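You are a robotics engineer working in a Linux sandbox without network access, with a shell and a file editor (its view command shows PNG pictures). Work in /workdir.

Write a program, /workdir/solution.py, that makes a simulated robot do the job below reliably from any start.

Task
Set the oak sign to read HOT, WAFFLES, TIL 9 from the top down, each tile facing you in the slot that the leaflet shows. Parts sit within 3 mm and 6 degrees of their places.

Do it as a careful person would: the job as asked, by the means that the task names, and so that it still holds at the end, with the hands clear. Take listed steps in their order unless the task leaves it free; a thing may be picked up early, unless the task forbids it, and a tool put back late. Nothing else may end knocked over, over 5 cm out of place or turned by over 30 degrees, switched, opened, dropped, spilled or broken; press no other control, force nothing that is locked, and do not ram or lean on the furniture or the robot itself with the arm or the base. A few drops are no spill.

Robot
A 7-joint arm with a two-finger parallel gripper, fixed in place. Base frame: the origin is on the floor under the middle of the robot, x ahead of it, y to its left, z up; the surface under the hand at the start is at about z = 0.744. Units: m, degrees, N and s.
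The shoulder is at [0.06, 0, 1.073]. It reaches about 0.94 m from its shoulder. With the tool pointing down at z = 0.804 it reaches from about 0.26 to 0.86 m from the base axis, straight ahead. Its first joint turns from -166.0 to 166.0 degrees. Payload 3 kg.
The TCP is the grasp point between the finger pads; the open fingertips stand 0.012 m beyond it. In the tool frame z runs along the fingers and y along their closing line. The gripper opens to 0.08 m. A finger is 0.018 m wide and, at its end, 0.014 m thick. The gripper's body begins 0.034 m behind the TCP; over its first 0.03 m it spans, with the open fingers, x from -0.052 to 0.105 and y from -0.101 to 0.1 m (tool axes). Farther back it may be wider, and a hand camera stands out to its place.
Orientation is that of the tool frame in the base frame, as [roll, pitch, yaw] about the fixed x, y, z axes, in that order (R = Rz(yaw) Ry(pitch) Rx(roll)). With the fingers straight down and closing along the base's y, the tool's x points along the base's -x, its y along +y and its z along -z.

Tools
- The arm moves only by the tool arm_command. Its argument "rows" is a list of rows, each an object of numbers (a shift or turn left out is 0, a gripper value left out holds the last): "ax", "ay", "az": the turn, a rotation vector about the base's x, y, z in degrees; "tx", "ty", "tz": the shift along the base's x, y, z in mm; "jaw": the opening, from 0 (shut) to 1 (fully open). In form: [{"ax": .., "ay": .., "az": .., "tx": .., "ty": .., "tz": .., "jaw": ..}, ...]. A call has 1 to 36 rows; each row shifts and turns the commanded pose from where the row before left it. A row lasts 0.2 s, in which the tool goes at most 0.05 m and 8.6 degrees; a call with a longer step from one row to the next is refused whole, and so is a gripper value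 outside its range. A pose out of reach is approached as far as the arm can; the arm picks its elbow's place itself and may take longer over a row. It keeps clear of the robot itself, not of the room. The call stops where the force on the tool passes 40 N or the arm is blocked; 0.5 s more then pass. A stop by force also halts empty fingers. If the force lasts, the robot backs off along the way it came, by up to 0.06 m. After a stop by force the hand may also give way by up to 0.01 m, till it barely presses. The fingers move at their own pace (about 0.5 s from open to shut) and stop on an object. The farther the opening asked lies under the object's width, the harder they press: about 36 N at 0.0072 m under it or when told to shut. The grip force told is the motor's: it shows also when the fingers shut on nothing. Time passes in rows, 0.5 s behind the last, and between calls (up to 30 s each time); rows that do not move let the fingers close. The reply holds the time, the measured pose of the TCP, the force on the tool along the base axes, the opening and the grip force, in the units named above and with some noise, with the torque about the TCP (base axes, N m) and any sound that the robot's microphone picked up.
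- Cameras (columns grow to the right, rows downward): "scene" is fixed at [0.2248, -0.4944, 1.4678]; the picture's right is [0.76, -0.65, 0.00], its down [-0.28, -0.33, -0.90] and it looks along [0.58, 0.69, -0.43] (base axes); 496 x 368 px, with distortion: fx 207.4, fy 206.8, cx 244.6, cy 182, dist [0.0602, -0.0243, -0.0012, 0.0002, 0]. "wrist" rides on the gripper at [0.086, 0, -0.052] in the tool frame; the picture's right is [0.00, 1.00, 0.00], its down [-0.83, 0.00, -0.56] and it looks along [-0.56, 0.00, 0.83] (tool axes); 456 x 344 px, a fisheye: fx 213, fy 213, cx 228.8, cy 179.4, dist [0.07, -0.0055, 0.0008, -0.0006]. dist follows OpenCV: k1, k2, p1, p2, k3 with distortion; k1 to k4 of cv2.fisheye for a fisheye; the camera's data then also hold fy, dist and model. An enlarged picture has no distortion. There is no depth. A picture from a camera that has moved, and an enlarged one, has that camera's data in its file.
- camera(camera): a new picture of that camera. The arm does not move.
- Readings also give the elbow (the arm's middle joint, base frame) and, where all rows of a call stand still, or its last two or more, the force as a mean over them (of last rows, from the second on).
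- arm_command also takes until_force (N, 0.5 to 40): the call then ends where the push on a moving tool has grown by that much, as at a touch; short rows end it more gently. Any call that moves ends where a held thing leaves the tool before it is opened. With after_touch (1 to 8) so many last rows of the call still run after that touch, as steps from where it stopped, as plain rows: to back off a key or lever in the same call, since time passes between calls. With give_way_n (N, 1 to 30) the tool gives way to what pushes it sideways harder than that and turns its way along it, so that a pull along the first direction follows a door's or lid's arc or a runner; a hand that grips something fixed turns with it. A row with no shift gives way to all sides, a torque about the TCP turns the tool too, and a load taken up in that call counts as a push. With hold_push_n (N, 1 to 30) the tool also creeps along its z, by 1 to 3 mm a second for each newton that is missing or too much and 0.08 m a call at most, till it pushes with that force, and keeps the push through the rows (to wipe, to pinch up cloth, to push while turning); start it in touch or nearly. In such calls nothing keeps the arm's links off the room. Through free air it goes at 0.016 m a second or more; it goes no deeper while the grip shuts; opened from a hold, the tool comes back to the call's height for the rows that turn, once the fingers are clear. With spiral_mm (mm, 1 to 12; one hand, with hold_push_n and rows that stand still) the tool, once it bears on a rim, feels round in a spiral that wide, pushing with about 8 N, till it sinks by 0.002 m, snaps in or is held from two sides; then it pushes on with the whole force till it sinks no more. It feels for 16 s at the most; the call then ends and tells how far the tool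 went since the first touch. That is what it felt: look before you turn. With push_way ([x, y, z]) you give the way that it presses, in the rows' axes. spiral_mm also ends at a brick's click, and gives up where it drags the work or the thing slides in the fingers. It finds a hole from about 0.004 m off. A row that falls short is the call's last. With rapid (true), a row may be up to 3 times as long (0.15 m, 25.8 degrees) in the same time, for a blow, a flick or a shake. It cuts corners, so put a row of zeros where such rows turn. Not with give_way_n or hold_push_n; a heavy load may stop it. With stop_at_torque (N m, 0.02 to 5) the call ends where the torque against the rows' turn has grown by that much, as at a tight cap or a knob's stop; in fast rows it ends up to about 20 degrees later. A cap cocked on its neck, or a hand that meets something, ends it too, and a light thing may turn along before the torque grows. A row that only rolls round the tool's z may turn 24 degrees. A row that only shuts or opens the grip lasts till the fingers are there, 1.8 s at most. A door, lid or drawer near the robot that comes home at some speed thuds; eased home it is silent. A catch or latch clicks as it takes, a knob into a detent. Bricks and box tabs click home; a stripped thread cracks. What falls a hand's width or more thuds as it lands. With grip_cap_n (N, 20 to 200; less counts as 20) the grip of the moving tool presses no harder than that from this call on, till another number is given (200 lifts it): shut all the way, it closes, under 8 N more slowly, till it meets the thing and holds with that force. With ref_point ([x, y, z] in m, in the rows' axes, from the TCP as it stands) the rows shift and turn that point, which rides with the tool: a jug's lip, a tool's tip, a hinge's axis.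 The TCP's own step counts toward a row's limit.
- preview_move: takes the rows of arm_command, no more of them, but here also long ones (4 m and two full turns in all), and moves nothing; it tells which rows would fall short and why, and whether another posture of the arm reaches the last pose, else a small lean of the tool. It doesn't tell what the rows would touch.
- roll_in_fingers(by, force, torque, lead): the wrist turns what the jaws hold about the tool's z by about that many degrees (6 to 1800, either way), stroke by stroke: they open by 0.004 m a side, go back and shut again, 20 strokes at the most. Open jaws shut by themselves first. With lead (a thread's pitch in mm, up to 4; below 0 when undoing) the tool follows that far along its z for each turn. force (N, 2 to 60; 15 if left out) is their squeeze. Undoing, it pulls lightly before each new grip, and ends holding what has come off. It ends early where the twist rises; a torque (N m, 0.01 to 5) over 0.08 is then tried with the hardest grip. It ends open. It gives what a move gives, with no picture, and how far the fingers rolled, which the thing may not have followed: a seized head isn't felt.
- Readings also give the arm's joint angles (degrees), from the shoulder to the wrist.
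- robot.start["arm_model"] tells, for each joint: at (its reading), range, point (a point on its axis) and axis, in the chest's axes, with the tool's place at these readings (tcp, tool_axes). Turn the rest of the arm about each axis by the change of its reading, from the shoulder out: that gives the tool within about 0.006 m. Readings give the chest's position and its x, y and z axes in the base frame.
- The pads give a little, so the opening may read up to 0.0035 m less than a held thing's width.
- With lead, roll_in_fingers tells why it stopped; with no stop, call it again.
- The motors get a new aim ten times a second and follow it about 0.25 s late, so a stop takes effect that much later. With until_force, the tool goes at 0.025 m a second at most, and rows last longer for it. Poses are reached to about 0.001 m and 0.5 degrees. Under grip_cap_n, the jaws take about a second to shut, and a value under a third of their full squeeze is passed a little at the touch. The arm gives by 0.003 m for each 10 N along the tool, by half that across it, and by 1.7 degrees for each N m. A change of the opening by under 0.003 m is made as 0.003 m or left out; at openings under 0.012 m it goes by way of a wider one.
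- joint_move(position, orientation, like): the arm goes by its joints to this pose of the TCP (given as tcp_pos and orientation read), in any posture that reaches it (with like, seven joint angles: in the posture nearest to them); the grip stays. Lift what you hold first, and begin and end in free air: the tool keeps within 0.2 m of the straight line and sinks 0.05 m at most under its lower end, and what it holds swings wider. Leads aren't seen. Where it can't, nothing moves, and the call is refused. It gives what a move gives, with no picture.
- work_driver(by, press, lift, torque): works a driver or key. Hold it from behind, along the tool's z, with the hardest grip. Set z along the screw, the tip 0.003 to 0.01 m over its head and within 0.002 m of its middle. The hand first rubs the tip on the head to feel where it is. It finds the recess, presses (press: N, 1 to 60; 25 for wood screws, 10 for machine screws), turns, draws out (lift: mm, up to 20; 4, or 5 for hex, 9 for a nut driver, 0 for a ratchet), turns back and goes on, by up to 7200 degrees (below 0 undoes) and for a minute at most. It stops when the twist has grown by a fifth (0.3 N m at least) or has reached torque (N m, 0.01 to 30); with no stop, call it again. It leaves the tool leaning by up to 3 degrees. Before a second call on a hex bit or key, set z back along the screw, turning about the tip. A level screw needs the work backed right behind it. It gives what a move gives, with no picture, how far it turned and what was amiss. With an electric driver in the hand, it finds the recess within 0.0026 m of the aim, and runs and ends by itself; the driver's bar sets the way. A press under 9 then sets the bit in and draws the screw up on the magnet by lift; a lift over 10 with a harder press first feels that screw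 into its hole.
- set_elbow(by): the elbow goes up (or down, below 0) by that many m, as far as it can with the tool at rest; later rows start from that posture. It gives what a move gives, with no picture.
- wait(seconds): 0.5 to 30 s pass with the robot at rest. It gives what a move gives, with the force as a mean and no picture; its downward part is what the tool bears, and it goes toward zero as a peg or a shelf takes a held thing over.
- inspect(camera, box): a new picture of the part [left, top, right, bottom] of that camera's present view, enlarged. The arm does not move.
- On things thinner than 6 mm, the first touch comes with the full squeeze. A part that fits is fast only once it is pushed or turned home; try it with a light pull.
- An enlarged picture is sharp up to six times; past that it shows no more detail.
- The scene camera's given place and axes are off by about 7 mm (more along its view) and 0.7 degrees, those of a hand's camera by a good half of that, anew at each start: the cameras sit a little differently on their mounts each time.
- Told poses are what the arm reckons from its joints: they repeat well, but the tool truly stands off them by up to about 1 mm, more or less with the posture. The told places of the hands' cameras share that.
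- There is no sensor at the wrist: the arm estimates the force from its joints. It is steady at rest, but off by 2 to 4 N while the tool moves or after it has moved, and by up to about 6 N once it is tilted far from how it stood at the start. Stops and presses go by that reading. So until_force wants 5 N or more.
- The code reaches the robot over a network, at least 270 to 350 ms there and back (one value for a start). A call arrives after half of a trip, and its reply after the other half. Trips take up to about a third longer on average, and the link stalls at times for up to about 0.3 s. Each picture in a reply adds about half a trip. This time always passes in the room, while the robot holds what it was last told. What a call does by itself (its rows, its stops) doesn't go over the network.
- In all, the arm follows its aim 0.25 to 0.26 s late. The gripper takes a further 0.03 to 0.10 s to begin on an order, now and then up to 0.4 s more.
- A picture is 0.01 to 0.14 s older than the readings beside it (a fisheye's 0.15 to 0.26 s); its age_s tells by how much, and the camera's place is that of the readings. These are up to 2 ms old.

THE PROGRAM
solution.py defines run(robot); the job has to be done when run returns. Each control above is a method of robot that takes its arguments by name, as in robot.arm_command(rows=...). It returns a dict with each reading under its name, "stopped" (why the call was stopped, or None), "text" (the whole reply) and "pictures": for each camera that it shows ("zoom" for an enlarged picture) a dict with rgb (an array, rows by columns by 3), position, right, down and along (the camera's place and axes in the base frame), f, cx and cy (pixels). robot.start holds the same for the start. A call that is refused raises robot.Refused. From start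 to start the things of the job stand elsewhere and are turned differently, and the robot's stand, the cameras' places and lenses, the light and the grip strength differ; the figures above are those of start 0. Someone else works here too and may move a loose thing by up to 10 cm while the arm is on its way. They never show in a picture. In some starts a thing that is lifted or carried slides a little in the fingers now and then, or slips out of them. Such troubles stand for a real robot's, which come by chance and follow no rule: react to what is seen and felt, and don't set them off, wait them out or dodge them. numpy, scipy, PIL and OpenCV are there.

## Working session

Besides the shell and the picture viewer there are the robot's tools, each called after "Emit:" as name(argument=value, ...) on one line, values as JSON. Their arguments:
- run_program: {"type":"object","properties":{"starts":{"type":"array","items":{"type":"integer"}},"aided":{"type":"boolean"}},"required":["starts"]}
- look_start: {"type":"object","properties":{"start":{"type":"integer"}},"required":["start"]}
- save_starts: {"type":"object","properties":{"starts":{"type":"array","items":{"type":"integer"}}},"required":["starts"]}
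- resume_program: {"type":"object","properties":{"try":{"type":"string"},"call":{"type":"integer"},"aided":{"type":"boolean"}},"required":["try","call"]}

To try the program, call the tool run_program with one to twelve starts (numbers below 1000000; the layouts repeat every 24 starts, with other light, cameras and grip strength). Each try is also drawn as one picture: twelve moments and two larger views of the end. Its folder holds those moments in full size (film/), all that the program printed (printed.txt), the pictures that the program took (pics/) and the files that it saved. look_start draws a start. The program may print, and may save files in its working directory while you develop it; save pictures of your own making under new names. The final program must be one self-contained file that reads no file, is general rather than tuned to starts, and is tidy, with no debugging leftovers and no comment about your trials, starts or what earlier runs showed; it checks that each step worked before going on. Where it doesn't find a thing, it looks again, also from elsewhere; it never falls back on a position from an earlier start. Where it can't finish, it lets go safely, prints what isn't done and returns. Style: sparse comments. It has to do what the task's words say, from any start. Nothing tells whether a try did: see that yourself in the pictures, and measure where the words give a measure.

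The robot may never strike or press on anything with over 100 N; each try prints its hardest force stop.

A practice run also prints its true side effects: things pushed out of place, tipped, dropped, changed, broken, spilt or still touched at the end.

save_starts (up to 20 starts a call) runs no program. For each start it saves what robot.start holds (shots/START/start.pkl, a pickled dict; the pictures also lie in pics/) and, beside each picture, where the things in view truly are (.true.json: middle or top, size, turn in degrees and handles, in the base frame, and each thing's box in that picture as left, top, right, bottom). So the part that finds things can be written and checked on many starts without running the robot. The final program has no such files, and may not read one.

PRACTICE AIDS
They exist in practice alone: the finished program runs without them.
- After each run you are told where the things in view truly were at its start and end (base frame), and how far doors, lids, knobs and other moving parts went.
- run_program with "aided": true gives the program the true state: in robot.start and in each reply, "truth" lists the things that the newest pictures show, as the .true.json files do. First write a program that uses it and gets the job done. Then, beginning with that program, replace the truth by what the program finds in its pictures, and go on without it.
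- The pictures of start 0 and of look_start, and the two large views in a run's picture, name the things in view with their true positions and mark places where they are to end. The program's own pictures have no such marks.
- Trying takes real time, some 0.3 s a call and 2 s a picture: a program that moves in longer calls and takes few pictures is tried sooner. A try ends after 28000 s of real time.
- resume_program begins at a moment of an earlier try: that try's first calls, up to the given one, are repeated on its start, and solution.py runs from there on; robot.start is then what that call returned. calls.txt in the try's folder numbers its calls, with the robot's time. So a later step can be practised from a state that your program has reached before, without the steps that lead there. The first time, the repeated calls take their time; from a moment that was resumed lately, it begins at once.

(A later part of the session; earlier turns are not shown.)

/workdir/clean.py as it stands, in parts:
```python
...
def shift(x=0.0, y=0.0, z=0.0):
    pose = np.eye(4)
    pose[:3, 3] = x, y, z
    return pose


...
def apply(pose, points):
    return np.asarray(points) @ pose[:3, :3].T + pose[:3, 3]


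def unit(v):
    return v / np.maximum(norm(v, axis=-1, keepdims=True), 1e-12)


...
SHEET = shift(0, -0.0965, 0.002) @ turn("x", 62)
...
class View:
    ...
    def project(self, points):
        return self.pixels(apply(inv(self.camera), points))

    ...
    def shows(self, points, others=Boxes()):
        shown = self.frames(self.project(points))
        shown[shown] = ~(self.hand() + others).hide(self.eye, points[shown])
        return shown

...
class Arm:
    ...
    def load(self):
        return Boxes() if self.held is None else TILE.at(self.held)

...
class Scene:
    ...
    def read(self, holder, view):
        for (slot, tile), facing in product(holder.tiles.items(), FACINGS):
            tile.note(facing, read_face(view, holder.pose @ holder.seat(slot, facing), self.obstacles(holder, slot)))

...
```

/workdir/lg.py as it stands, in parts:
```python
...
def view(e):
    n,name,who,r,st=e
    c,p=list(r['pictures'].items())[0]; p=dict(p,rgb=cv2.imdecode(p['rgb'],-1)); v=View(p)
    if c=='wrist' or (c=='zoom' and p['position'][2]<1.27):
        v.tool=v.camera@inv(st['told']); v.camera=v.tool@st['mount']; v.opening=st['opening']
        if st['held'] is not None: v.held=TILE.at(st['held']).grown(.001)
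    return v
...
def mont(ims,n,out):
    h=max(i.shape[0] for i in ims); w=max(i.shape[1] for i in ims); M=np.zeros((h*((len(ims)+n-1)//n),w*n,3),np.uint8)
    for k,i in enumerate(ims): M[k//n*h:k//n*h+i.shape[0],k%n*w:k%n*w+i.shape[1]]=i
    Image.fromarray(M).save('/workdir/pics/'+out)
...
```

```bash
cd /workdir && cat src/b_vision.py
```

```text
# ---------------------------------------------------------------- pictures

class View:
    """A picture and its camera."""

    def __init__(self, picture, tool=None, opening=FULL_OPENING):
        self.picture, self.tool, self.opening = picture, tool, opening
        self.camera = shift(*picture["position"])
        axes = np.c_[picture["right"], picture["down"], picture["along"]]
        self.camera[:3, :3] = Rotation.from_matrix(axes).as_matrix()
        self.rgb = cv2.GaussianBlur(np.asarray(picture["rgb"], np.float32), (0, 0), 0.7)
        red, green, blue = np.moveaxis(self.rgb, 2, 0)
        self.light = 0.5 * red + 0.4 * green + 0.1 * blue
        self.yellow = np.minimum(red, green) - blue
        self.held = Boxes()

    @property
    def eye(self):
        return self.camera[:3, 3]

    def pixels(self, points):
        """Where points, given in the camera's frame, lie in the picture."""
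        p = self.picture
        ahead = points[..., 2:] > 0.02
        ray = points[..., :2] / np.where(ahead, points[..., 2:], 1)
        r = np.maximum(norm(ray, axis=-1, keepdims=True), 1e-9)
        if p.get("model") == "fisheye":
            angle = np.arctan(r)
            ray = ray / r * angle * np.polyval([*p["dist"][::-1], 1], angle ** 2)
        elif "dist" in p:
            ray = ray * np.polyval([p["dist"][1], p["dist"][0], 1], np.minimum(r, 1.7) ** 2)
        return np.where(ahead, ray * [p["f"], p.get("fy", p["f"])] + [p["cx"] - 0.5, p["cy"] - 0.5], -99.0)

    def project(self, points):
        return self.pixels(apply(inv(self.camera), points))

    def frames(self, pixels, border=3):
        size = np.array(self.light.shape[::-1])
        inside = ((pixels >= border) & (pixels < size - 1 - border)).all(-1)
        if self.picture.get("model") == "fisheye":
            inside &= norm(pixels - size / 2, axis=-1) < 0.5 * size[0]
        return inside

    def hand(self):
        return Boxes() if self.tool is None else (PALM + fingers(self.opening).grown(0.001) + self.held).at(self.tool)

    def shows(self, points, others=Boxes()):
        shown = self.frames(self.project(points))
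        shown[shown] = ~(self.hand() + others).hide(self.eye, points[shown])
        return shown

    def wood(self):
        """1 on wood, 0 off it, and undecided on what is as dark as a tile."""
        tint = self.yellow / (self.light + 15)
        middle = np.median(self.light)
        wood = np.clip((tint - np.median(tint[(self.light > middle) & (tint < 0.15)]) - 0.08) / 0.08, 0, 1)
        return np.where(self.light < 0.45 * middle, np.maximum(wood, 0.5), wood)

    def shade(self, table):
        """How light the picture is against the given points of the table's top; wood counts as light."""
        table = self.project(table)
        light, yellow = (np.median(sample(image, table) if len(table) else image) for image in (self.light, self.yellow))
        shade = self.light / light
        return np.float32(np.minimum(shade + 3 * np.maximum((self.yellow - shade * yellow) / light - 0.1, 0), 1))

    def contrast(self):
        shade = np.log(self.light + 15)
        return np.clip(shade - cv2.GaussianBlur(shade, (0, 0), 14), -0.25, 0.25)


def sample(image, pixels):
    return map_coordinates(image, [pixels[..., 1], pixels[..., 0]], order=1, mode="nearest")


def sweep(views, feature, layers, middle, span, yaws, others=Boxes(), step=0.007):
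    """Best places on the table for a pattern, given as (height, points, weights) for each layer."""
    rim = int(max(norm(points, axis=1).max() for _, points, _ in layers) / step) + 2
    half = int(span / step)
    ground = square(step * (half + rim), step) + middle
    images = [feature(view) for view in views]
    maps = []
    for height, _, _ in layers:
        points = ground + [0, 0, height]
        total, seen = 0.0, 0.3
        for view, image in zip(views, images):
            shown = view.shows(points[::2, ::2], others).repeat(2, 0).repeat(2, 1)[:len(ground), :len(ground)]
            total, seen = total + shown * sample(image, view.project(points)), seen + shown
        maps.append(np.float32(total / seen))
    scores = np.zeros((len(yaws), 2 * half + 1, 2 * half + 1), np.float32)
    for score, yaw in zip(scores, yaws):
        for image, (_, points, weights) in zip(maps, layers):
            cells = np.rint(points @ turn("z", yaw)[:2, :2].T / step).astype(int) + rim
            for (i, j), weight in zip(cells, np.float32(weights)):
                score += weight * image[i:i + len(score), j:j + len(score)]
    places = []
    for _ in range(6):
        k, i, j = np.unravel_index(scores.argmax(), scores.shape)
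        places.append(level(*ground[i + rim, j + rim], yaws[k]))
        scores[abs(wrap(yaws - yaws[k])) < 14, max(i - 4, 0):i + 5, max(j - 4, 0):j + 5] = -np.inf
    return places


def likely_places(holder, views, middle, span, others=Boxes()):
    layers = []
    for frame, half in zip(holder.body.frames, holder.body.halves):
        grid = np.mgrid[-0.2:0.2:0.01, -0.2:0.2:0.01].reshape(2, -1).T + 0.005
        beyond = (abs(grid) - half[:2]).max(1)
        inner, ring = (beyond < -0.002) & (beyond > -0.035), (beyond > 0.002) & (beyond < 0.023)
        weights = inner / inner.sum() - ring / ring.sum()
        layers.append((2 * half[2] - 0.005, grid[inner | ring] + frame[:2, 3], weights[inner | ring]))
    return sweep(views, View.wood, layers, middle, span, np.arange(0, holder.symmetry, 4.0), others)


def table_top(views, middle, things):
    """Points round the middle that have the table's colour from all sides."""
    points = square(0.5, 0.0125) + middle
    near = norm(points - middle, axis=-1)
    votes = np.zeros(near.shape)
    for view in views:
        shown = view.shows(points, things.grown(0.008)) & (near < 0.5)
        colour = np.stack([sample(np.log(view.rgb[..., k] + 10), view.project(points)) for k in (0, 2)], -1)
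        if (shown & (near < 0.25)).sum() > 100:
            colour -= np.median(colour[shown & (near < 0.25)], axis=0)
            votes += shown * np.where((np.ptp(colour, axis=-1) < 0.06) & (abs(colour[..., 0]) < 0.3), 1, -2)
    return points[cv2.erode(np.uint8(votes > 1), np.ones((5, 5))) > 0]


# ---------------------------------------------------------------- fitting edges
# An edge point is a row: place (3), tangent (3), way to the brighter side (3), and how it is told:
# 0 by light, 1 by colour, 0.5 by both.

def edge(a, b, brighter, by_colour=0, spacing=0.004):
    a, b = np.asarray(a, float), np.asarray(b, float)
    count = max(3, int(norm(b - a) / spacing))
    points = a + np.linspace(0, 1, count + 2)[1:-1, None] * (b - a)
    return np.c_[points, np.tile([*unit(b - a), *brighter, by_colour], (count, 1))]


def outline(boxes, eye, wooden=False, spacing=0.004):
    """Silhouette of the boxes; those that are not wooden are dark and have rounded edges."""
    rounding = 0.0 if wooden else 0.001
    edges = [np.zeros((0, 10))]
    for frame, half, seen_from in zip(boxes.frames, boxes.halves - rounding, boxes.local(eye)):
        for k, side_i, side_j in product(range(3), (-1, 1), (-1, 1)):
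            i, j = (k + 1) % 3, (k + 2) % 3
            if (side_i * seen_from[i] > half[i]) == (side_j * seen_from[j] > half[j]):
                continue
            corner = side_i * half[i] * frame[:3, i] + side_j * half[j] * frame[:3, j]
            out = unit(np.cross(frame[:3, k], frame[:3, 3] + corner - eye))
            out *= np.sign(out @ corner)
            middle, along = frame[:3, 3] + corner + rounding * out, half[k] * frame[:3, k]
            edges.append(edge(middle - along, middle + along, -out if wooden else out, wooden, spacing))
    return np.concatenate(edges)


def slot_edges(mouths):
    x, y = SLOT_HALF
    one = np.concatenate([e for s in (-1, 1) for e in (edge((-x, s * y, 0), (x, s * y, 0), (0, s, 0)),
                                                      edge((s * x, -y, 0), (s * x, y, 0), (s, 0, 0)))])
    return np.concatenate([one[:0]] + [one + np.r_[mouth, np.zeros(7)] for mouth in mouths])


def against_backdrop(edges, eye, boxes, side):
    """The edge points that have none of the boxes before or behind them on one side."""
    beside = edges[:, :3] + side * 0.0012 * edges[:, 6:9]
    return edges[~boxes.hide(eye, eye + 5 * (beside - eye))]


def holder_edges(holder, pose, view, others):
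    eye = apply(inv(pose), view.eye)
    tiles = holder.tile_boxes()
    rim = against_backdrop(outline(holder.body, eye, wooden=True, spacing=0.007), eye, holder.body, -1)
    empty = [mouth for slot, mouth in enumerate(holder.mouths) if slot not in holder.tiles]
    wooden = np.r_[rim, slot_edges(empty)]
    dark = against_backdrop(outline(tiles, eye), eye, tiles, 1)
    edges = np.r_[wooden[~tiles.grown(0.001).hide(eye, wooden[:, :3])], dark[~holder.body.grown(0.0015).hide(eye, dark[:, :3])]]
    return edges[view.shows(apply(pose, edges[:, :3]), others + holder.body.grown(-0.0005).at(pose))]


def find_edges(view, relative, edges, reach):
    """For each edge point: the matching pixel within reach along its normal, the normal, and whether there is one."""
    points = edges[:, :3]
    pixels = view.pixels(apply(relative, points))
    normal = unit(view.pixels(apply(relative, points + 1e-4 * edges[:, 3:6])) - pixels)[:, ::-1] * [-1, 1]
    normal *= np.sign(dot(view.pixels(apply(relative, points + 1e-4 * edges[:, 6:9])) - pixels, normal))[:, None]
    steps = np.arange(-reach - 1.5, reach + 1.6, 0.5)
    line = pixels[:, None] + steps[:, None] * normal[:, None]
    light = sample(view.light, line)
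    profile = (edges[:, 9:] < 1) * light + (edges[:, 9:] > 0) * 1.5 * sample(view.yellow, line)
    slope = profile[:, 4:] - profile[:, :-4]
    strength = (slope / (light[:, 2:-2] + 20))[:, 1:-1]
    peak = (slope[:, 1:-1] >= slope[:, :-2]) & (slope[:, 1:-1] > slope[:, 2:]) & (strength > 0.07)
    merit = peak * np.sqrt(abs(strength)) * np.exp(-0.7 * (steps[3:-3] / reach) ** 2)
    rows, best = np.arange(len(edges)), merit.argmax(1)
    before, at, after = (slope[rows, best + k] for k in range(3))
    offset = steps[3:-3][best] + 0.25 * np.clip((after - before) / np.maximum(2 * at - before - after, 1e-6), -1, 1)
    return pixels + offset[:, None] * normal, normal, peak.any(1)


@dataclass
class Fit:
    values: np.ndarray
    share: float  # of the expected edge points, those that were found in place
    count: int


def fit_edges(parts, spread, reaches, start=None):
    """Adjusts values until the parts, each (view, edges(values), pose in the camera(values)), match their pictures."""
    spread = np.array(spread, float)
    values = np.zeros(len(spread)) if start is None else np.array(start, float)
    for stage, reach in enumerate(reaches):
        if stage % 2 == 0:
            edges = [edges_at(values) for _, edges_at, _ in parts]
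        found = [find_edges(view, place(values), e, reach) for (view, _, place), e in zip(parts, edges)]
        exists = np.concatenate([f[2] for f in found])
        trust = exists * np.where(np.concatenate(edges)[:, 9] == 1, 1.0 if reach > 4 else 0.3, 1.0)

        def misses(v):
            return np.concatenate([dot(view.pixels(apply(place(v), e[:, :3])) - pixels, normal)
                                   for (view, _, place), e, (pixels, normal, _) in zip(parts, edges, found)])

        miss = misses(values)
        slopes = np.stack([(misses(values + 1e-3 * d) - miss) / 1e-3 for d in np.diag(spread)], axis=1)
        change = np.zeros(len(spread))
        for scale in reach * np.array([1, 0.5, 0.3, 0.2, 0.2]):
            weighted = slopes.T * (trust / (1 + ((miss + slopes @ change) / scale) ** 2))
            firmness = weighted @ slopes + np.eye(len(spread))
            change = -np.linalg.solve(firmness, weighted @ miss + values / spread)
        values = values + change * spread
    good = exists & (abs(misses(values)) < 1.2)
    return Fit(values, good.sum() / max(len(good), 1), good.sum())


def fit_holder(holder, guess, views, others=Boxes(), height_doubt=0.001, reaches=(10, 7, 5, 3, 2)):
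    def part(view):
        return (view, lambda v: holder_edges(holder, guess @ level(*v), view, others),
                lambda v: inv(view.camera) @ guess @ level(*v))

    fit = fit_edges([part(view) for view in views], (0.02, 0.02, height_doubt, 10), reaches)
    return guess @ level(*fit.values), fit


def pad_edges(opening):
    y = opening / 2
    one = np.concatenate([edge((0.00875, y + 0.002, 0.0098), (0.00875, y + 0.007, 0.0098), (0, 0, 1), spacing=0.0004),
                          edge((0.00875, y + 0.0095, -0.004), (0.00875, y + 0.0095, 0.008), (0, 1, 0), spacing=0.0004),
                          edge((0.007, y + 0.0086, -0.0053), (-0.007, y + 0.0086, -0.0053), (0, 1, 0), spacing=0.0004),
                          edge((-0.00875, y + 0.0015, -0.0053), (-0.00875, y + 0.007, -0.0053), (0, 0, -1), spacing=0.0004)])
    return np.r_[one, one * [1, -1, 1, 1, -1, 1, 1, -1, 1, 1]]


def likely_offsets(mount, views):
    """Shifts of the camera, in its own frame, that put the edges of the finger pads on edges in the views."""
    offsets = np.array(list(product(np.arange(-0.02, 0.0201, 0.001), repeat=3)))
    scores = 0.0
    for view in views:
        edges, light = pad_edges(view.opening)[::5], np.log(cv2.GaussianBlur(view.light, (0, 0), 1) + 10)
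        bright, dark = (sample(light, view.pixels(apply(inv(mount), edges[:, :3] + side * edges[:, 6:9]) - offsets[:, None]))
                        for side in (0.0008, -0.0008))
        scores = scores + np.clip(bright - dark, -0.15, 0.15).sum(1)
    return offsets[np.argsort(-scores)[:12]]


def fit_mount(mount, stand, views):
    """Finds how the camera sits on the hand, from the finger pads and the stand as the views show them."""
    def seated(v):
        return mount @ shift(*v[:3]) @ turn("xyz", np.r_[v, 0, 0, 0][3:6])

    def pads(view):
        return view, lambda v: pad_edges(view.opening), lambda v: inv(seated(v))

    def slots(view):
        return (view, lambda v: holder_edges(stand, pose, view, Boxes()),
                lambda v: inv(view.tool @ seated(v)) @ pose @ level(*v[6:]))

    tries = [fit_edges([pads(view) for view in views], [0.005] * 3, (4, 3, 2), start) for start in likely_offsets(mount, views)]
    mount = seated(max(tries, key=lambda fit: fit.share).values)
    for view in views:
        view.camera = view.tool @ mount
    guesses = [stand.pose @ shift(*offset) for offset in product((-0.01, 0, 0.01), repeat=3)]
    pose, _ = max((fit_holder(stand, guess, views, height_doubt=0.02) for guess in guesses), key=lambda found: found[1].share)
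    fit = fit_edges([part(view) for view in views for part in (pads, slots)],
                    [0.003] * 3 + [0.5] * 3 + [0.01] * 3 + [3], (5, 3, 2, 2))
    return seated(fit.values), pose @ level(*fit.values[6:]), fit


# ---------------------------------------------------------------- a loose tile

CONTOUR = [(0.0188, 0, TILE_HEIGHT), (0.0188, 0, TAB), (0.013, 0, TAB), (0.013, 0, 0)]
CONTOUR = np.r_[CONTOUR, np.multiply(CONTOUR[::-1], [-1, 1, 1])] - TILE_MIDDLE[:3, 3]
RIM = np.array([(a + (k + 0.5) / count * (b - a), (b - a) / count)  # place and length of each piece
                for a, b, count in zip(CONTOUR, np.roll(CONTOUR, -1, 0), (5, 1, 1, 3, 1, 1, 5, 4)) for k in range(count)])


def fit_tile(guess, views, spread, solid=Boxes(), dark=Boxes(), pivot=TILE_MIDDLE, reaches=(8, 5, 3, 2)):
    """Fits a tile's outline where nothing solid hides it and nothing dark stands behind it."""
    def pose(v):
        return guess @ pivot @ shift(*v[:3]) @ turn("xyz", v[3:]) @ inv(pivot)

    def edges(view, v):
        eye = apply(inv(pose(v)), view.eye)
        rim = against_backdrop(outline(TILE, eye, spacing=0.001), eye, TILE + dark.at(inv(pose(v))), 1)
        rim[:, 9] = 0.5
        return rim[view.shows(apply(pose(v), rim[:, :3]), solid)]

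    fit = fit_edges([(view, partial(edges, view), lambda v, view=view: inv(view.camera) @ pose(v)) for view in views],
                    spread, reaches)
    return pose(fit.values), fit


def fit_slip(guess, view, may_turn):
    """The pose of a tile held by its faces, from the ends of the plain side that it turns to the camera; or None."""
    x = 0.0188 * np.sign(apply(inv(guess), view.eye)[0])
    heights = np.arange(-0.025, 0.08, 0.00025)
    strip = np.stack(np.broadcast_arrays(x, np.linspace(-0.002, 0.002, 15)[:, None], heights), -1)
    light = np.log(sample(view.light, view.project(apply(guess, strip))).mean(0) + 10)
    ridge = gaussian_filter1d(light, 1.3) - gaussian_filter1d(light, 5)
    marks = heights[(ridge > 0.035) & (ridge >= np.roll(ridge, 1)) & (ridge > np.roll(ridge, -1))]
    ends = np.r_[marks[marks > 0.034][:1], marks[marks < 0.034][-1:]]
    if len(ends) < 2:
        return None
    seen = view.project(apply(guess, [(x, 0, z) for z in ends]))
    pivot = shift(*apply(inv(guess) @ view.tool, [0, 0, 0.005]))

    def pose(v):
        return guess @ pivot @ turn("y", v[1] * may_turn) @ shift(z=v[0] / 1000) @ inv(pivot)

    def misses(v):
        return (view.project(apply(pose(v), [(x, 0, TILE_HEIGHT), (x, 0, TAB)])) - seen)[:1 + may_turn, 1]

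    return pose(least_squares(misses, [0.1, 0.1], bounds=(-30, 30)).x)


def bare_table(view, middle, ground, dark):
    points = square(0.25, 0.015).reshape(-1, 3) + [*middle[:2], ground.top(np.zeros(3)) + 0.004]
    return points[view.shows(points, ground.grown(0.003) + dark)]


def dark_spots(views, middle, span, ground, dark):
    """Spots just over the ground that look dark from all sides for no known reason, the likeliest first."""
    points = square(span, 0.004) + middle
    points[..., 2] = ground.top(points)
    points = points[:, :, None] + np.outer(np.arange(0.005, 0.05, 0.008), [0, 0, 1])
    looks = []
    for view in views:
        shade = cv2.morphologyEx(view.shade(bare_table(view, middle, ground, dark)), cv2.MORPH_OPEN, np.ones((7, 7)))
        backdrop = cv2.morphologyEx(shade, cv2.MORPH_CLOSE, np.ones((45, 45)))
        pixels = view.project(points)
        looks.append(sample(np.clip((0.7 * backdrop - shade) / 0.1, -1, 1), pixels) * view.frames(pixels))
    some = (np.array(looks) > 0).sum(0) > 1
    total, seen = 0.0, 1.0
    for view, look in zip(views, looks):
        telling = view.shows(points[some], ground) & np.isinf(dark.grown(0.002).first_hit(view.eye, points[some]))
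        total, seen = total + telling * look[some], seen + telling
    darkness = np.zeros(some.shape, np.float32)
    darkness[some] = np.maximum(total / seen - 0.3, 0)
    darkness = darkness.sum(2)
    score = cv2.GaussianBlur(darkness, (0, 0), 3) - 1.5 * cv2.GaussianBlur(darkness, (0, 0), 12)
    score /= 1 + (norm((points[:, :, 0] - middle)[..., :2], axis=-1) / 0.15) ** 2
    spots = []
    while len(spots) < 5 and score.max() > 0.05:
        spots.append(points[np.unravel_index(score.argmax(), score.shape)][1])
        score[norm((points[:, :, 0] - spots[-1])[..., :2], axis=-1) < 0.05] = 0
    return spots


def outline_matcher(view, spot, ground, dark):
    """A function that tells how much of the outlines of tiles round the spot runs along edges, and how much could."""
    distance, ahead = norm(spot - view.eye), unit(spot - view.eye)
    frame = shift(*view.eye)
    across = unit(np.cross(view.camera[:3, 1], ahead))
    frame[:3, :3] = np.c_[across, np.cross(ahead, across), ahead]
    patch = apply(frame, square(0.09, 0.0005) + [0, 0, distance])
    image = np.log(sample(view.light + np.maximum(view.yellow, 0), view.project(patch)) + 20)
    slope = np.stack(np.gradient(cv2.GaussianBlur(image, (0, 0), 0.8) - cv2.GaussianBlur(image, (0, 0), 3)), -1)
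    ways = np.rint(bearing(slope) / 22.5)[..., None] - np.arange(16)
    edges = np.float32(np.clip(norm(slope, axis=-1) / 0.03 - 0.3, 0, 1)[..., None] * np.where(ways % 16 == 0, 1, 0.6 * ((ways + 1) % 16 < 3)))
    patch = patch[::2, ::2]
    telling = view.shows(patch) & np.isinf(dark.grown(0.0015).first_hit(view.eye, patch))
    edges = cv2.dilate(edges, np.ones((2, 2)))[::2, ::2] * telling[..., None]
    depth = np.where(telling, distance * ground.first_hit(view.eye, patch) + 0.004, 0)
    near_edges = {reach: cv2.GaussianBlur(cv2.dilate(edges, np.ones((reach, reach))), (0, 0), 0.4 + reach / 5) for reach in (3, 5, 9)}

    def match(poses, reach):
        poses = np.float32(inv(frame) @ poses)
        places, pieces = np.float32(RIM.transpose(1, 0, 2))[:, None] @ poses[:, :3, :3].transpose(0, 2, 1)
        places += poses[:, None, :3, 3]
        back = poses[:, None, :3, 1]
        out = np.cross(pieces, places) * np.sign(dot(back, poses[:, None, :3, 3]))[..., None]
        places += 0.0028 * back * np.sign(dot(out, back))[..., None]
        cells = tuple(np.moveaxis(np.clip(1000 * distance * places[..., :2] / places[..., 2:] + 90.5, 0, 180).astype(int), -1, 0))
        lengths = norm(out, axis=-1) / distance * (places[..., 2] < depth[cells])
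        return dot(lengths, near_edges[reach][(*cells, np.rint(bearing(out) / 22.5).astype(int))]), lengths.sum(1)

    return match


def random_rests(spot, ground, random, count=6000):
    """Poses of a tile's middle round the spot: flat, on an edge, leaning, and anyhow."""
    def quarters():
        return 90 * random.integers(0, 4, count)

    def anyhow():
        return random.uniform(0, 360, count)

    kinds = [(quarters(), quarters()), (anyhow(), np.zeros(count)), (quarters(), anyhow()), (anyhow(), anyhow())]
    poses = shifts(spot + random.normal(0, 0.014, (4 * count, 3)))
    poses[:, :3, :3] = Rotation.from_euler("yxz", np.concatenate([np.c_[(*kind, anyhow())] for kind in kinds]), degrees=True).as_matrix()
    points = np.r_[CONTOUR, CONTOUR / 3] @ poses[:, :3, :3].transpose(0, 2, 1) + poses[:, None, :3, 3]
    heights = ground.top(square(0.12, 0.002) + spot)
    cells = np.clip(500 * (points - spot)[..., :2] + 60.5, 0, 120).astype(int)
    poses[:, 2, 3] += (heights[cells[..., 0], cells[..., 1]] - points[..., 2]).max(1) + abs(poses[:, 2, 1]) * TILE_THICK / 2
    return poses


def find_tile(views, spot, ground, dark, expected):
    """The pose, however it lies or leans, of a tile near the spot, and how well its outline matches."""
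    matchers = [outline_matcher(view, spot, ground, dark) for view in views]
    random = np.random.default_rng(0)

    def scores(poses, reach):
        found, shown = np.sum([match(poses, reach) for match in matchers], axis=0)
        return found / (shown + 0.02 * len(views))

    def merits(poses, reach):
        return scores(poses, reach) + 30 * np.minimum(TILE_BODY.gap(poses @ inv(TILE_MIDDLE), ground) + 0.003, 0)

    def shaken(poses, size):
        change = shifts(random.normal(0, size, (len(poses), 3)))
        change[:, :3, :3] = Rotation.from_rotvec(random.normal(0, 45 * size, (len(poses), 3))).as_matrix()
        return poses @ change

    def best_fit(guesses):
        fits = [fit_tile(guess, views, [0.004] * 3 + [8] * 3, solid, dark) for guess in guesses]
        return max(fits, key=lambda found: found[1].share * found[1].count / (found[1].count + 30))

    poses = random_rests(spot, ground, random)
    for reach, count, sizes in ((9, 250, (4, 3, 2.5, 2)), (5, 60, (2, 1.5, 1.5, 1, 1)), (3, 20, (1, 0.7, 0.7, 0.5)), (3, 6, ())):
        poses = poses[np.argsort(-scores(poses, reach))[:count]]
        for size in sizes:
            family = np.concatenate([poses, shaken(np.tile(poses, (24, 1, 1)), size / 1000)])
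            poses = family.reshape(25, -1, 4, 4)[merits(family, reach).reshape(25, -1).argmax(0), range(count)]
    solid = ground.grown(-0.002)
    pose, _ = best_fit([*poses @ inv(TILE_MIDDLE), expected])
    pose, fit = best_fit([pose, *(pose @ shift(z=TILE_HEIGHT + z) @ turn("y", 180) for z in (0, TAB / 2, TAB))])
    resting = aligned(pose, 2)
    gap = TILE.at(resting).bottom() - ground.top(middle_of(pose))
    if abs(pose[2, :3]).max() > 0.995 and abs(gap) < 0.003:
        up = abs(resting[2, :3]) > 0.5
        spread = np.r_[np.where(up, 1e-5, 0.002), np.where(up, 3, 0.01)]
        pose, fit = fit_tile(shift(z=-gap) @ resting, views, spread, solid, dark, reaches=(4, 3, 2))
    return pose, (fit.share * (fit.count > 80) + merits(pose[None] @ TILE_MIDDLE, 3)[0]) / 2


# ---------------------------------------------------------------- print: the leaflet and the letters

def leaflet_print():
    """Points on the sheet and how light they are."""
    sheet = np.ones((298, 420), np.float32)
    patches = [(0.7, -66, 66, 139, 180), (0.7, 72, 193, 159, 208), (0.65, -190, -75, 28, 82), (0.55, -195, -17, 275, 293),
               (0.55, 71, 198, 121, 135), (0.65, -198, -72, 120, 138), (0.6, -93, 80, 246, 267), (0.75, 85, 198, 256, 268),
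               (0.3, -32, 35, 190, 217), (0.3, 82, 182, 197, 217), (0.4, -174, -100, 50, 68), (0.2, 76, 199, 34, 89),
               (0.2, -189, -132, 168, 220), (0.2, -132, -76, 161, 214), (0.2, -54, 3, 43, 97), (0.2, 3, 60, 36, 91)]
    for shade, left, right, bottom, top in patches:
        sheet[bottom:top, 210 + left:210 + right] = shade
    rows, columns = np.mgrid[9:298:14, 7:420:14]
    points = np.stack([columns - 210, rows, 0 * rows], -1) / 1000
    return apply(SHEET, points), cv2.GaussianBlur(sheet, (0, 0), 3)[rows, columns]


def correlation(a, b):
    a, b = a - a.mean(), b - b.mean()
    return (a * b).sum() / max(norm(a) * norm(b), 1e-9)


def fit_leaflet(views, middle, span):
    """The leaflet's pose and how well its print matches in the best view."""
    points, shades = leaflet_print()
    layers = [(row[0, 2], row[:, :2], shade - shades.mean()) for row, shade in zip(points, shades)]
    points, shades = points.reshape(-1, 3), shades.ravel()
    images = [np.log(cv2.GaussianBlur(view.light, (0, 0), 1.5) + 15) for view in views]
    best = None, 0.0
    for guess in sweep(views, View.contrast, layers, middle, span, np.arange(0, 360, 5.0), step=0.01):
        usable = []
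        for view, image in zip(views, images):
            shown = view.shows(apply(guess, points))
            if shown.mean() > 0.45 and unit(apply(inv(guess @ SHEET @ shift(y=0.15)), view.eye))[2] > 0.2:
                usable.append((view, image, shown))

        def matches(v):
            placed = apply(guess @ level(v[0] / 100, v[1] / 100, 0, 2 * v[2]), points)
            return np.array([correlation(sample(image, view.project(placed[shown])), shades[shown])
                             for view, image, shown in usable])

        if usable:
            v = minimize(lambda v: -(matches(v) ** 3).sum(), np.zeros(3), method="Nelder-Mead",
                         options={"initial_simplex": np.r_[np.eye(3), -np.ones((1, 3)) / 2], "xatol": 0.03, "fatol": 0.01}).x
            if matches(v).max() > best[1]:
                best = guess @ level(v[0] / 100, v[1] / 100, 0, 2 * v[2]), matches(v).max()
    return best


def draw_glyphs():
    """Each character as a picture of two pixels to the millimetre, from strokes about its middle."""
    def arc(x, y, rx, ry, start, end):
        angles = np.radians(np.linspace(start, end, 20))
        return list(zip(x + rx * np.cos(angles), y + ry * np.sin(angles)))

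    six = [arc(0, -6, 7, 7, 0, 360), [(-7, -5), (-5, 4), (3, 13.5)]]
    strokes = {
        "A": [[(-12, -15), (0, 14), (12, -15)], [(-7, -6), (7, -6)]],
        "E": [[(8, 13), (-6, 13), (-6, -13), (8, -13)], [(-6, 0), (7, 0)]],
        "F": [[(7, 13), (-6, 13), (-6, -15)], [(-6, 0), (6, 0)]],
        "H": [[(-10, -15), (-10, 15)], [(10, -15), (10, 15)], [(-10, 0), (10, 0)]],
        "I": [[(0, -15), (0, 15)]],
        "L": [[(-6, 15), (-6, -13), (8, -13)]],
        "M": [[(-12, -15), (-12, 15), (0, -2), (12, 15), (12, -15)]],
        "O": [arc(0, 0, 13, 13, 0, 360)],
        "P": [[(-7, -15), (-7, 13)] + arc(1, 6.5, 6.5, 6.5, 90, -90) + [(-7, 0)]],
        "S": [arc(0.5, 7, 7, 6, 40, 240) + arc(-0.5, -7, 7, 6, 60, -145)],
        "T": [[(-11, 13), (11, 13)], [(0, 13), (0, -15)]],
        "W": [[(-13, 15), (-6.5, -12), (0, 13), (6.5, -12), (13, 15)]],
        "6": six,
        "9": [[(-x, -y) for x, y in line] for line in six],
    }
    glyphs = {}
    for letter, lines in strokes.items():
        image = np.zeros((76, 64), np.uint8)
        cv2.polylines(image, [np.int32(np.array(line) * [2, -2] + [32, 38]) for line in lines], False, 255, 9)
        image[:7] = image[-7:] = 0
        glyphs[letter] = cv2.GaussianBlur(np.float32(image), (0, 0), 1.8)
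    return glyphs


GLYPHS = draw_glyphs()
FACE = np.stack(np.meshgrid(np.arange(-38, 38) / 2000, [-TILE_THICK / 2], 0.036 - np.arange(-45, 45) / 2000), -1)[0].transpose(1, 0, 2)
FACE_CORNERS = np.array([(x, -0.0045, z) for x in (-0.013, 0, 0.013) for z in (0.022, 0.05)])


def shows_face(view, pose, others):
    turned_to_eye = unit(apply(inv(pose), view.eye) - FACE.mean((0, 1)))[1] < -0.25
    return turned_to_eye and view.shows(apply(pose, FACE_CORNERS), others).all()


def read_face(view, pose, others):
    """How much the front of a tile at this pose looks like each character; empty if it is not in sight."""
    if not shows_face(view, pose, others):
        return {}
    face = sample(view.light - np.maximum(view.yellow, 0), view.project(apply(pose, FACE)))
    dark, bright = np.percentile(face[14:-14, 10:-10], (20, 92))
    printed = np.clip((bright + 10) / (dark + 10) - 1, 0, 0.5) / 0.5
    return {letter: printed * cv2.matchTemplate(np.float32(face), glyph, cv2.TM_CCOEFF_NORMED).max()
            for letter, glyph in GLYPHS.items()}
```

View /workdir/runs/027_start2046/film.png

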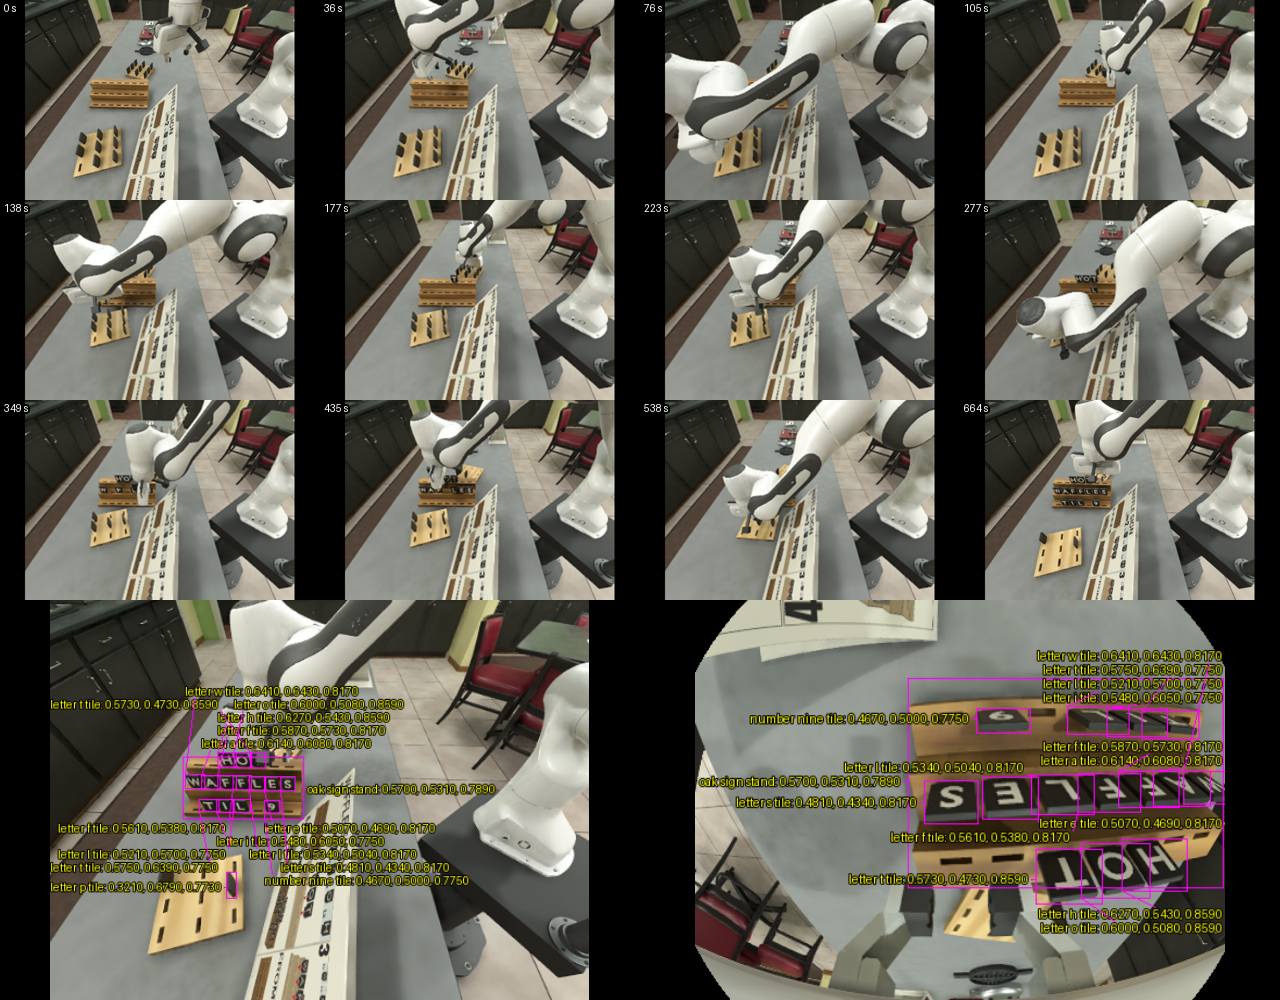

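```bash
cd /workdir && cat truth.py; python - <<'E'
from lg import *
L=load(27,2046); 
for k in sorted(L)[::-1]:
    if L[k][3].get('truth'): print(k, L[k][3]['truth'][:3]); break
E
python -m pyflakes clean.py 2>&1 | head; awk 'length>130' clean.py | wc -l; awk 'length>120' clean.py | wc -l
```

```text
import json,pickle,numpy as np
def load(s):
    T={}
    for c in('scene','wrist'):
        for t in json.load(open(f'/workdir/shots/{s}/pics/000_{c}.true.json'))['things']:
            T[(t['name'],tuple(t['centre']))]=t
    return list(T.values())
def start(s): return pickle.load(open(f'/workdir/shots/{s}/start.pkl','rb'))
327 [{'name': 'oak sign stand', 'centre': [0.57, 0.531, 0.789], 'size': [0.336, 0.15, 0.104], 'yaw': -127.0, 'tilt': 0, 'foot_top_z': [0.737, 0.841]}, {'name': 'letter a tile', 'centre': [0.614, 0.608, 0.817], 'size': [0.038, 0.007, 0.059], 'yaw': -127.0, 'tilt': 0, 'foot_top_z': [0.787, 0.846]}, {'name': 'letter e tile', 'centre': [0.507, 0.469, 0.817], 'size': [0.038, 0.007, 0.059], 'yaw': -128.0, 'tilt': 0, 'foot_top_z': [0.787, 0.846]}]
python3.13: No module named pyflakes
9
38
```

```bash
cd /workdir && cat > t27.py <<'E'
from lg import *
ims=[]
for s in (7,2040,2043,2044,2045,2046,2047,2048,2049,2050,2051,2052):
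    L=load(27,s); lf=L[max(L)][4]['leaflet']
    g=np.stack(np.meshgrid(np.arange(-210,210)/1000,np.arange(298,0,-1)/1000,[0.]),-1)[:,:,0]
    P=apply(lf@SHEET,g); best=None
    for k in sorted(L)[:60]:
        if L[k][1]=='camera':
            v=view(L[k]); q=P[::20,::20]; sh=v.shows(q).mean()
            if unit(apply(inv(lf@SHEET@shift(y=.15)),v.eye))[2]<.3: continue
            px=v.project(q); a=sh**4*cv2.contourArea(np.float32([px[0,0],px[0,-1],px[-1,-1],px[-1,0]]))
            if best is None or a>best[0]: best=(a,v)
    if best is None: continue
    v=best[1]; px=np.float32(v.project(P)); ims.append(cv2.remap(np.asarray(v.picture['rgb']),px[...,0],px[...,1],cv2.INTER_CUBIC))
mont(ims,3,'leaf12.png')
E
python t27.py; awk 'length>120 {print FILENAME": "FNR": "length}' src/*.py | wc -l
python - <<'E'
import ast,re,collections
s=open('/workdir/clean.py').read(); t=ast.parse(s)
names=set()
for n in ast.walk(t):
    if isinstance(n,(ast.FunctionDef,ast.ClassDef)): names.add(n.name)
    if isinstance(n,ast.Name) and isinstance(n.ctx,ast.Store): names.add(n.id)
    if isinstance(n,ast.Attribute) and isinstance(n.ctx,ast.Store): names.add(n.attr)
    if isinstance(n,ast.alias): names.add(n.asname or n.name)
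    if isinstance(n,ast.arg): names.add(n.arg)
loads=collections.Counter([n.id for n in ast.walk(t) if isinstance(n,ast.Name) and isinstance(n.ctx,ast.Load)]+[n.attr for n in ast.walk(t) if isinstance(n,ast.Attribute) and isinstance(n.ctx,ast.Load)])
print([n for n in names if not loads[n]])
for f in ast.walk(t):
    if isinstance(f,ast.FunctionDef):
        st={n.id for n in ast.walk(f) if isinstance(n,ast.Name) and isinstance(n.ctx,ast.Store)}|{a.arg for a in f.args.args}
        ld={n.id for n in ast.walk(f) if isinstance(n,ast.Name) and isinstance(n.ctx,ast.Load)}
        if st-ld-{'_'}: print(f.name,st-ld)
E
```

```text
38
['_', '__init__', 'force', '__add__', 'run']
```

View /workdir/pics/leaf12.png

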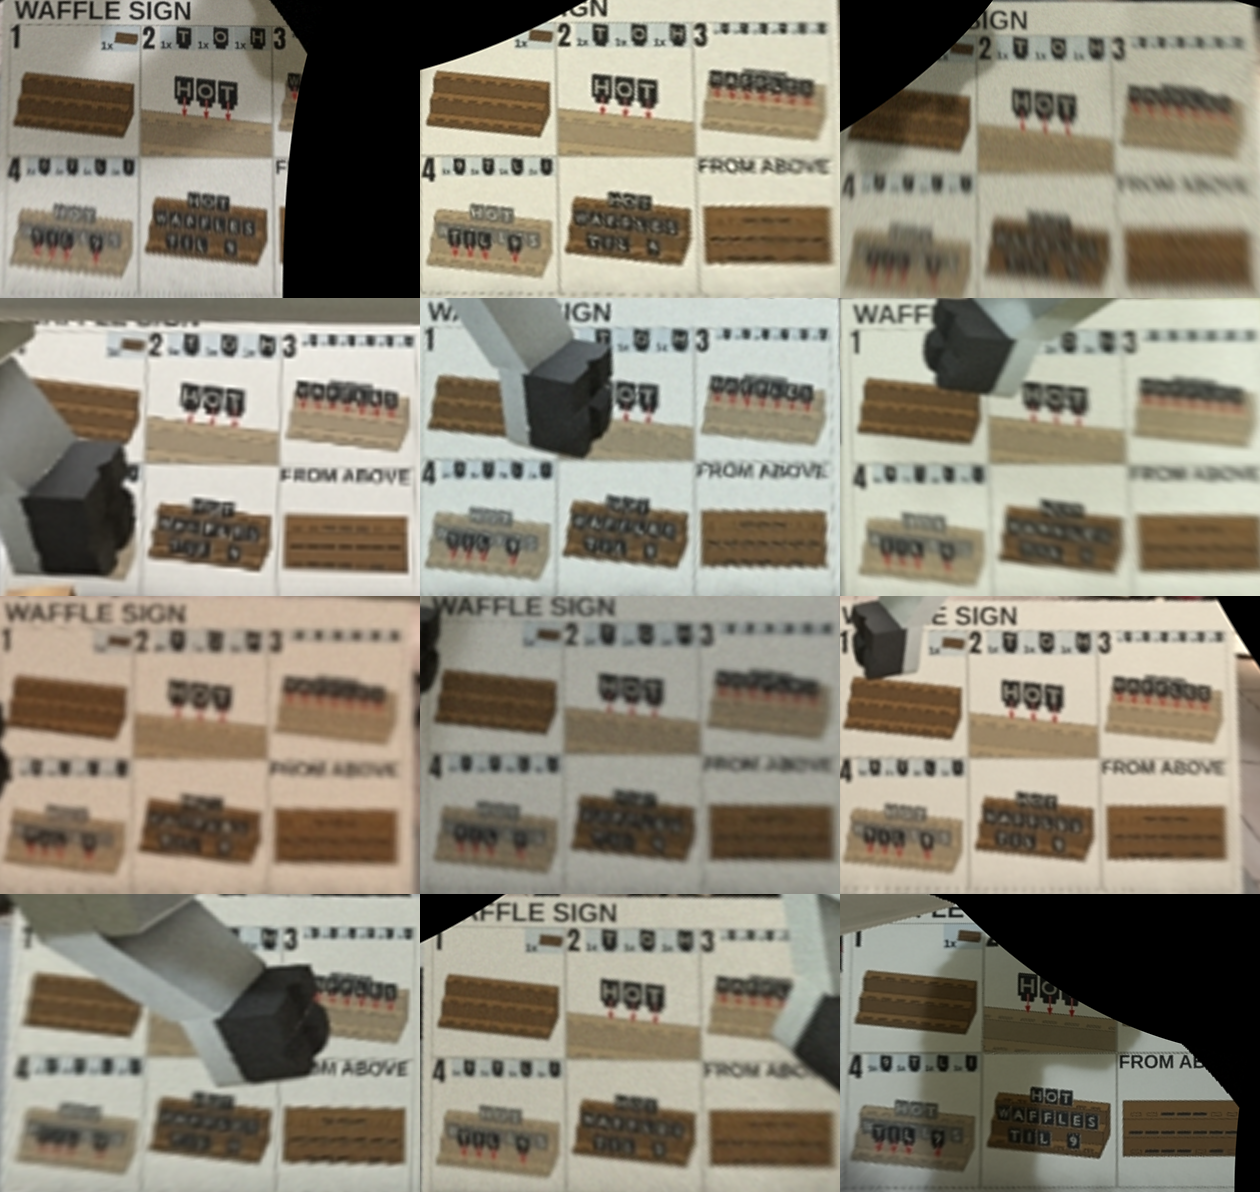

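```bash
cd /workdir && awk 'length>120 {print FILENAME":"FNR":"$0}' src/*.py | sed 's#src/##'
```

```text
a_geom.py:263:    one = Boxes.spanning((-0.009, 0.009, y, y + 0.0145, -0.007, FINGERTIP), (-0.0105, 0.0105, y + 0.007, y + 0.0265, -0.04, -0.006))
b_vision.py:62:        light, yellow = (np.median(sample(image, table) if len(table) else image) for image in (self.light, self.yellow))
b_vision.py:176:    edges = np.r_[wooden[~tiles.grown(0.001).hide(eye, wooden[:, :3])], dark[~holder.body.grown(0.0015).hide(eye, dark[:, :3])]]
b_vision.py:248:                          edge((-0.00875, y + 0.0015, -0.0053), (-0.00875, y + 0.007, -0.0053), (0, 0, -1), spacing=0.0004)])
b_vision.py:258:        bright, dark = (sample(light, view.pixels(apply(inv(mount), edges[:, :3] + side * edges[:, 6:9]) - offsets[:, None]))
b_vision.py:276:    tries = [fit_edges([pads(view) for view in views], [0.005] * 3, (4, 3, 2), start) for start in likely_offsets(mount, views)]
b_vision.py:281:    pose, _ = max((fit_holder(stand, guess, views, height_doubt=0.02) for guess in guesses), key=lambda found: found[1].share)
b_vision.py:292:                for a, b, count in zip(CONTOUR, np.roll(CONTOUR, -1, 0), (5, 1, 1, 3, 1, 1, 5, 4)) for k in range(count)])
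b_vision.py:377:    edges = np.float32(np.clip(norm(slope, axis=-1) / 0.03 - 0.3, 0, 1)[..., None] * np.where(ways % 16 == 0, 1, 0.6 * ((ways + 1) % 16 < 3)))
b_vision.py:382:    near_edges = {reach: cv2.GaussianBlur(cv2.dilate(edges, np.ones((reach, reach))), (0, 0), 0.4 + reach / 5) for reach in (3, 5, 9)}
b_vision.py:391:        cells = tuple(np.moveaxis(np.clip(1000 * distance * places[..., :2] / places[..., 2:] + 90.5, 0, 180).astype(int), -1, 0))
b_vision.py:408:    poses[:, :3, :3] = Rotation.from_euler("yxz", np.concatenate([np.c_[(*kind, anyhow())] for kind in kinds]), degrees=True).as_matrix()
b_vision.py:412:    poses[:, 2, 3] += (heights[cells[..., 0], cells[..., 1]] - points[..., 2]).max(1) + abs(poses[:, 2, 1]) * TILE_THICK / 2
b_vision.py:438:    for reach, count, sizes in ((9, 250, (4, 3, 2.5, 2)), (5, 60, (2, 1.5, 1.5, 1, 1)), (3, 20, (1, 0.7, 0.7, 0.5)), (3, 6, ())):
b_vision.py:460:    patches = [(0.7, -66, 66, 139, 180), (0.7, 72, 193, 159, 208), (0.65, -190, -75, 28, 82), (0.55, -195, -17, 275, 293),
b_vision.py:461:               (0.55, 71, 198, 121, 135), (0.65, -198, -72, 120, 138), (0.6, -93, 80, 246, 267), (0.75, 85, 198, 256, 268),
b_vision.py:497:                         options={"initial_simplex": np.r_[np.eye(3), -np.ones((1, 3)) / 2], "xatol": 0.03, "fatol": 0.01}).x
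b_vision.py:536:FACE = np.stack(np.meshgrid(np.arange(-38, 38) / 2000, [-TILE_THICK / 2], 0.036 - np.arange(-45, 45) / 2000), -1)[0].transpose(1, 0, 2)
c_arm.py:123:            view = View(self.robot.inspect(camera="wrist", box=[x - zoom, y - zoom, x + zoom, y + zoom])["pictures"]["zoom"])
d_scene.py:190:                hidden = (solid + (PALM + fingers(PICK_OPENING).grown(0.003)).at(tools[k])).hide(cameras[k, :3, 3], corners)
d_scene.py:219:        dark = sum((other.tile_boxes(slot if other is holder else None).at(other.pose) for other in self.holders), Boxes())
d_scene.py:253:        framed = norm(arm.lens.pixels((rays[:, None] @ cameras[:, :3, :3])[:, 0]) - arm.lens.pixels(np.array([0, -0.15, 1])), axis=1) < 75
d_scene.py:260:            fresh = np.min([np.full(len(usable), 0.7)] + [norm(unit(rays[usable]) - way, axis=1) for way in ways], axis=0)
d_scene.py:282:        return [(holder, slot) for holder in self.holders for slot, mouth in enumerate(apply(holder.pose, holder.mouths))
e_plan.py:75:                        choices.append(((tilt / 40) ** 2 + (misfit / 10) ** 2 + off_middle + 0.012 / play - 100 * deep, tool))
e_plan.py:156:        places = [(holder, slot, facing) for holder in self.scene.holders for slot in range(7 if holder is self.stand else 9)
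e_plan.py:163:        return np.reshape([cost + effort(holder.pose @ holder.seat(slot, facing) @ ENTRIES[0] @ grasps, TILE_THICK + PLAY,
e_plan.py:188:        """Tool poses, from and to, that draw a loose tile along under the fingertips to where it can be gripped; or None."""
e_plan.py:225:        costs = (2 * norm(spots - near, axis=1) + 60 * np.maximum(0.08 - room, 0) + 20 * np.maximum(radius(spots) - 0.65, 0))[usable, None]
e_plan.py:237:                total = costs[batch, None] + rest_costs + (1 + outward) ** 2 + effort(shift(z=0.001) @ tools, opening, obstacles, TIGHT)
e_plan.py:264:        Each use holds the costs and tool poses, in the holder's frame, of the ways to do one step; the first is due now.
e_plan.py:330:            uses.append(varied(np.where(ok, GRASP_COSTS + np.minimum(self.setting_costs(target), REGRIP_COST), np.inf), tools))
e_plan.py:334:        """A slide that the moves need. A holder goes back when it is done with, a rack before its last handle is taken."""
e_plan.py:338:            staying = [holder.seat(slot) for slot in holder.tiles if not any(move[:2] == (holder, slot) for move in moves)]
e_plan.py:339:            handles = np.array([pose @ np.reshape(staying, (-1, 1, 4, 4)) @ GRASPS[:2] for pose in (holder.pose, holder.home)])
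f_job.py:19:        return [slot for slot, letter in WANTED.items() if slot not in tiles or (tiles[slot].letter, tiles[slot].facing) != (letter, 1)]
f_job.py:26:        spare.sort(key=lambda place: -radius(apply(place[0].home, place[0].mouths[place[1]])) - (place[0] is self.stand))
f_job.py:238:        picking, setting = self.plan.pick_costs(holder, slot, holder.tiles[slot].facing), self.plan.setting_costs(target)
```

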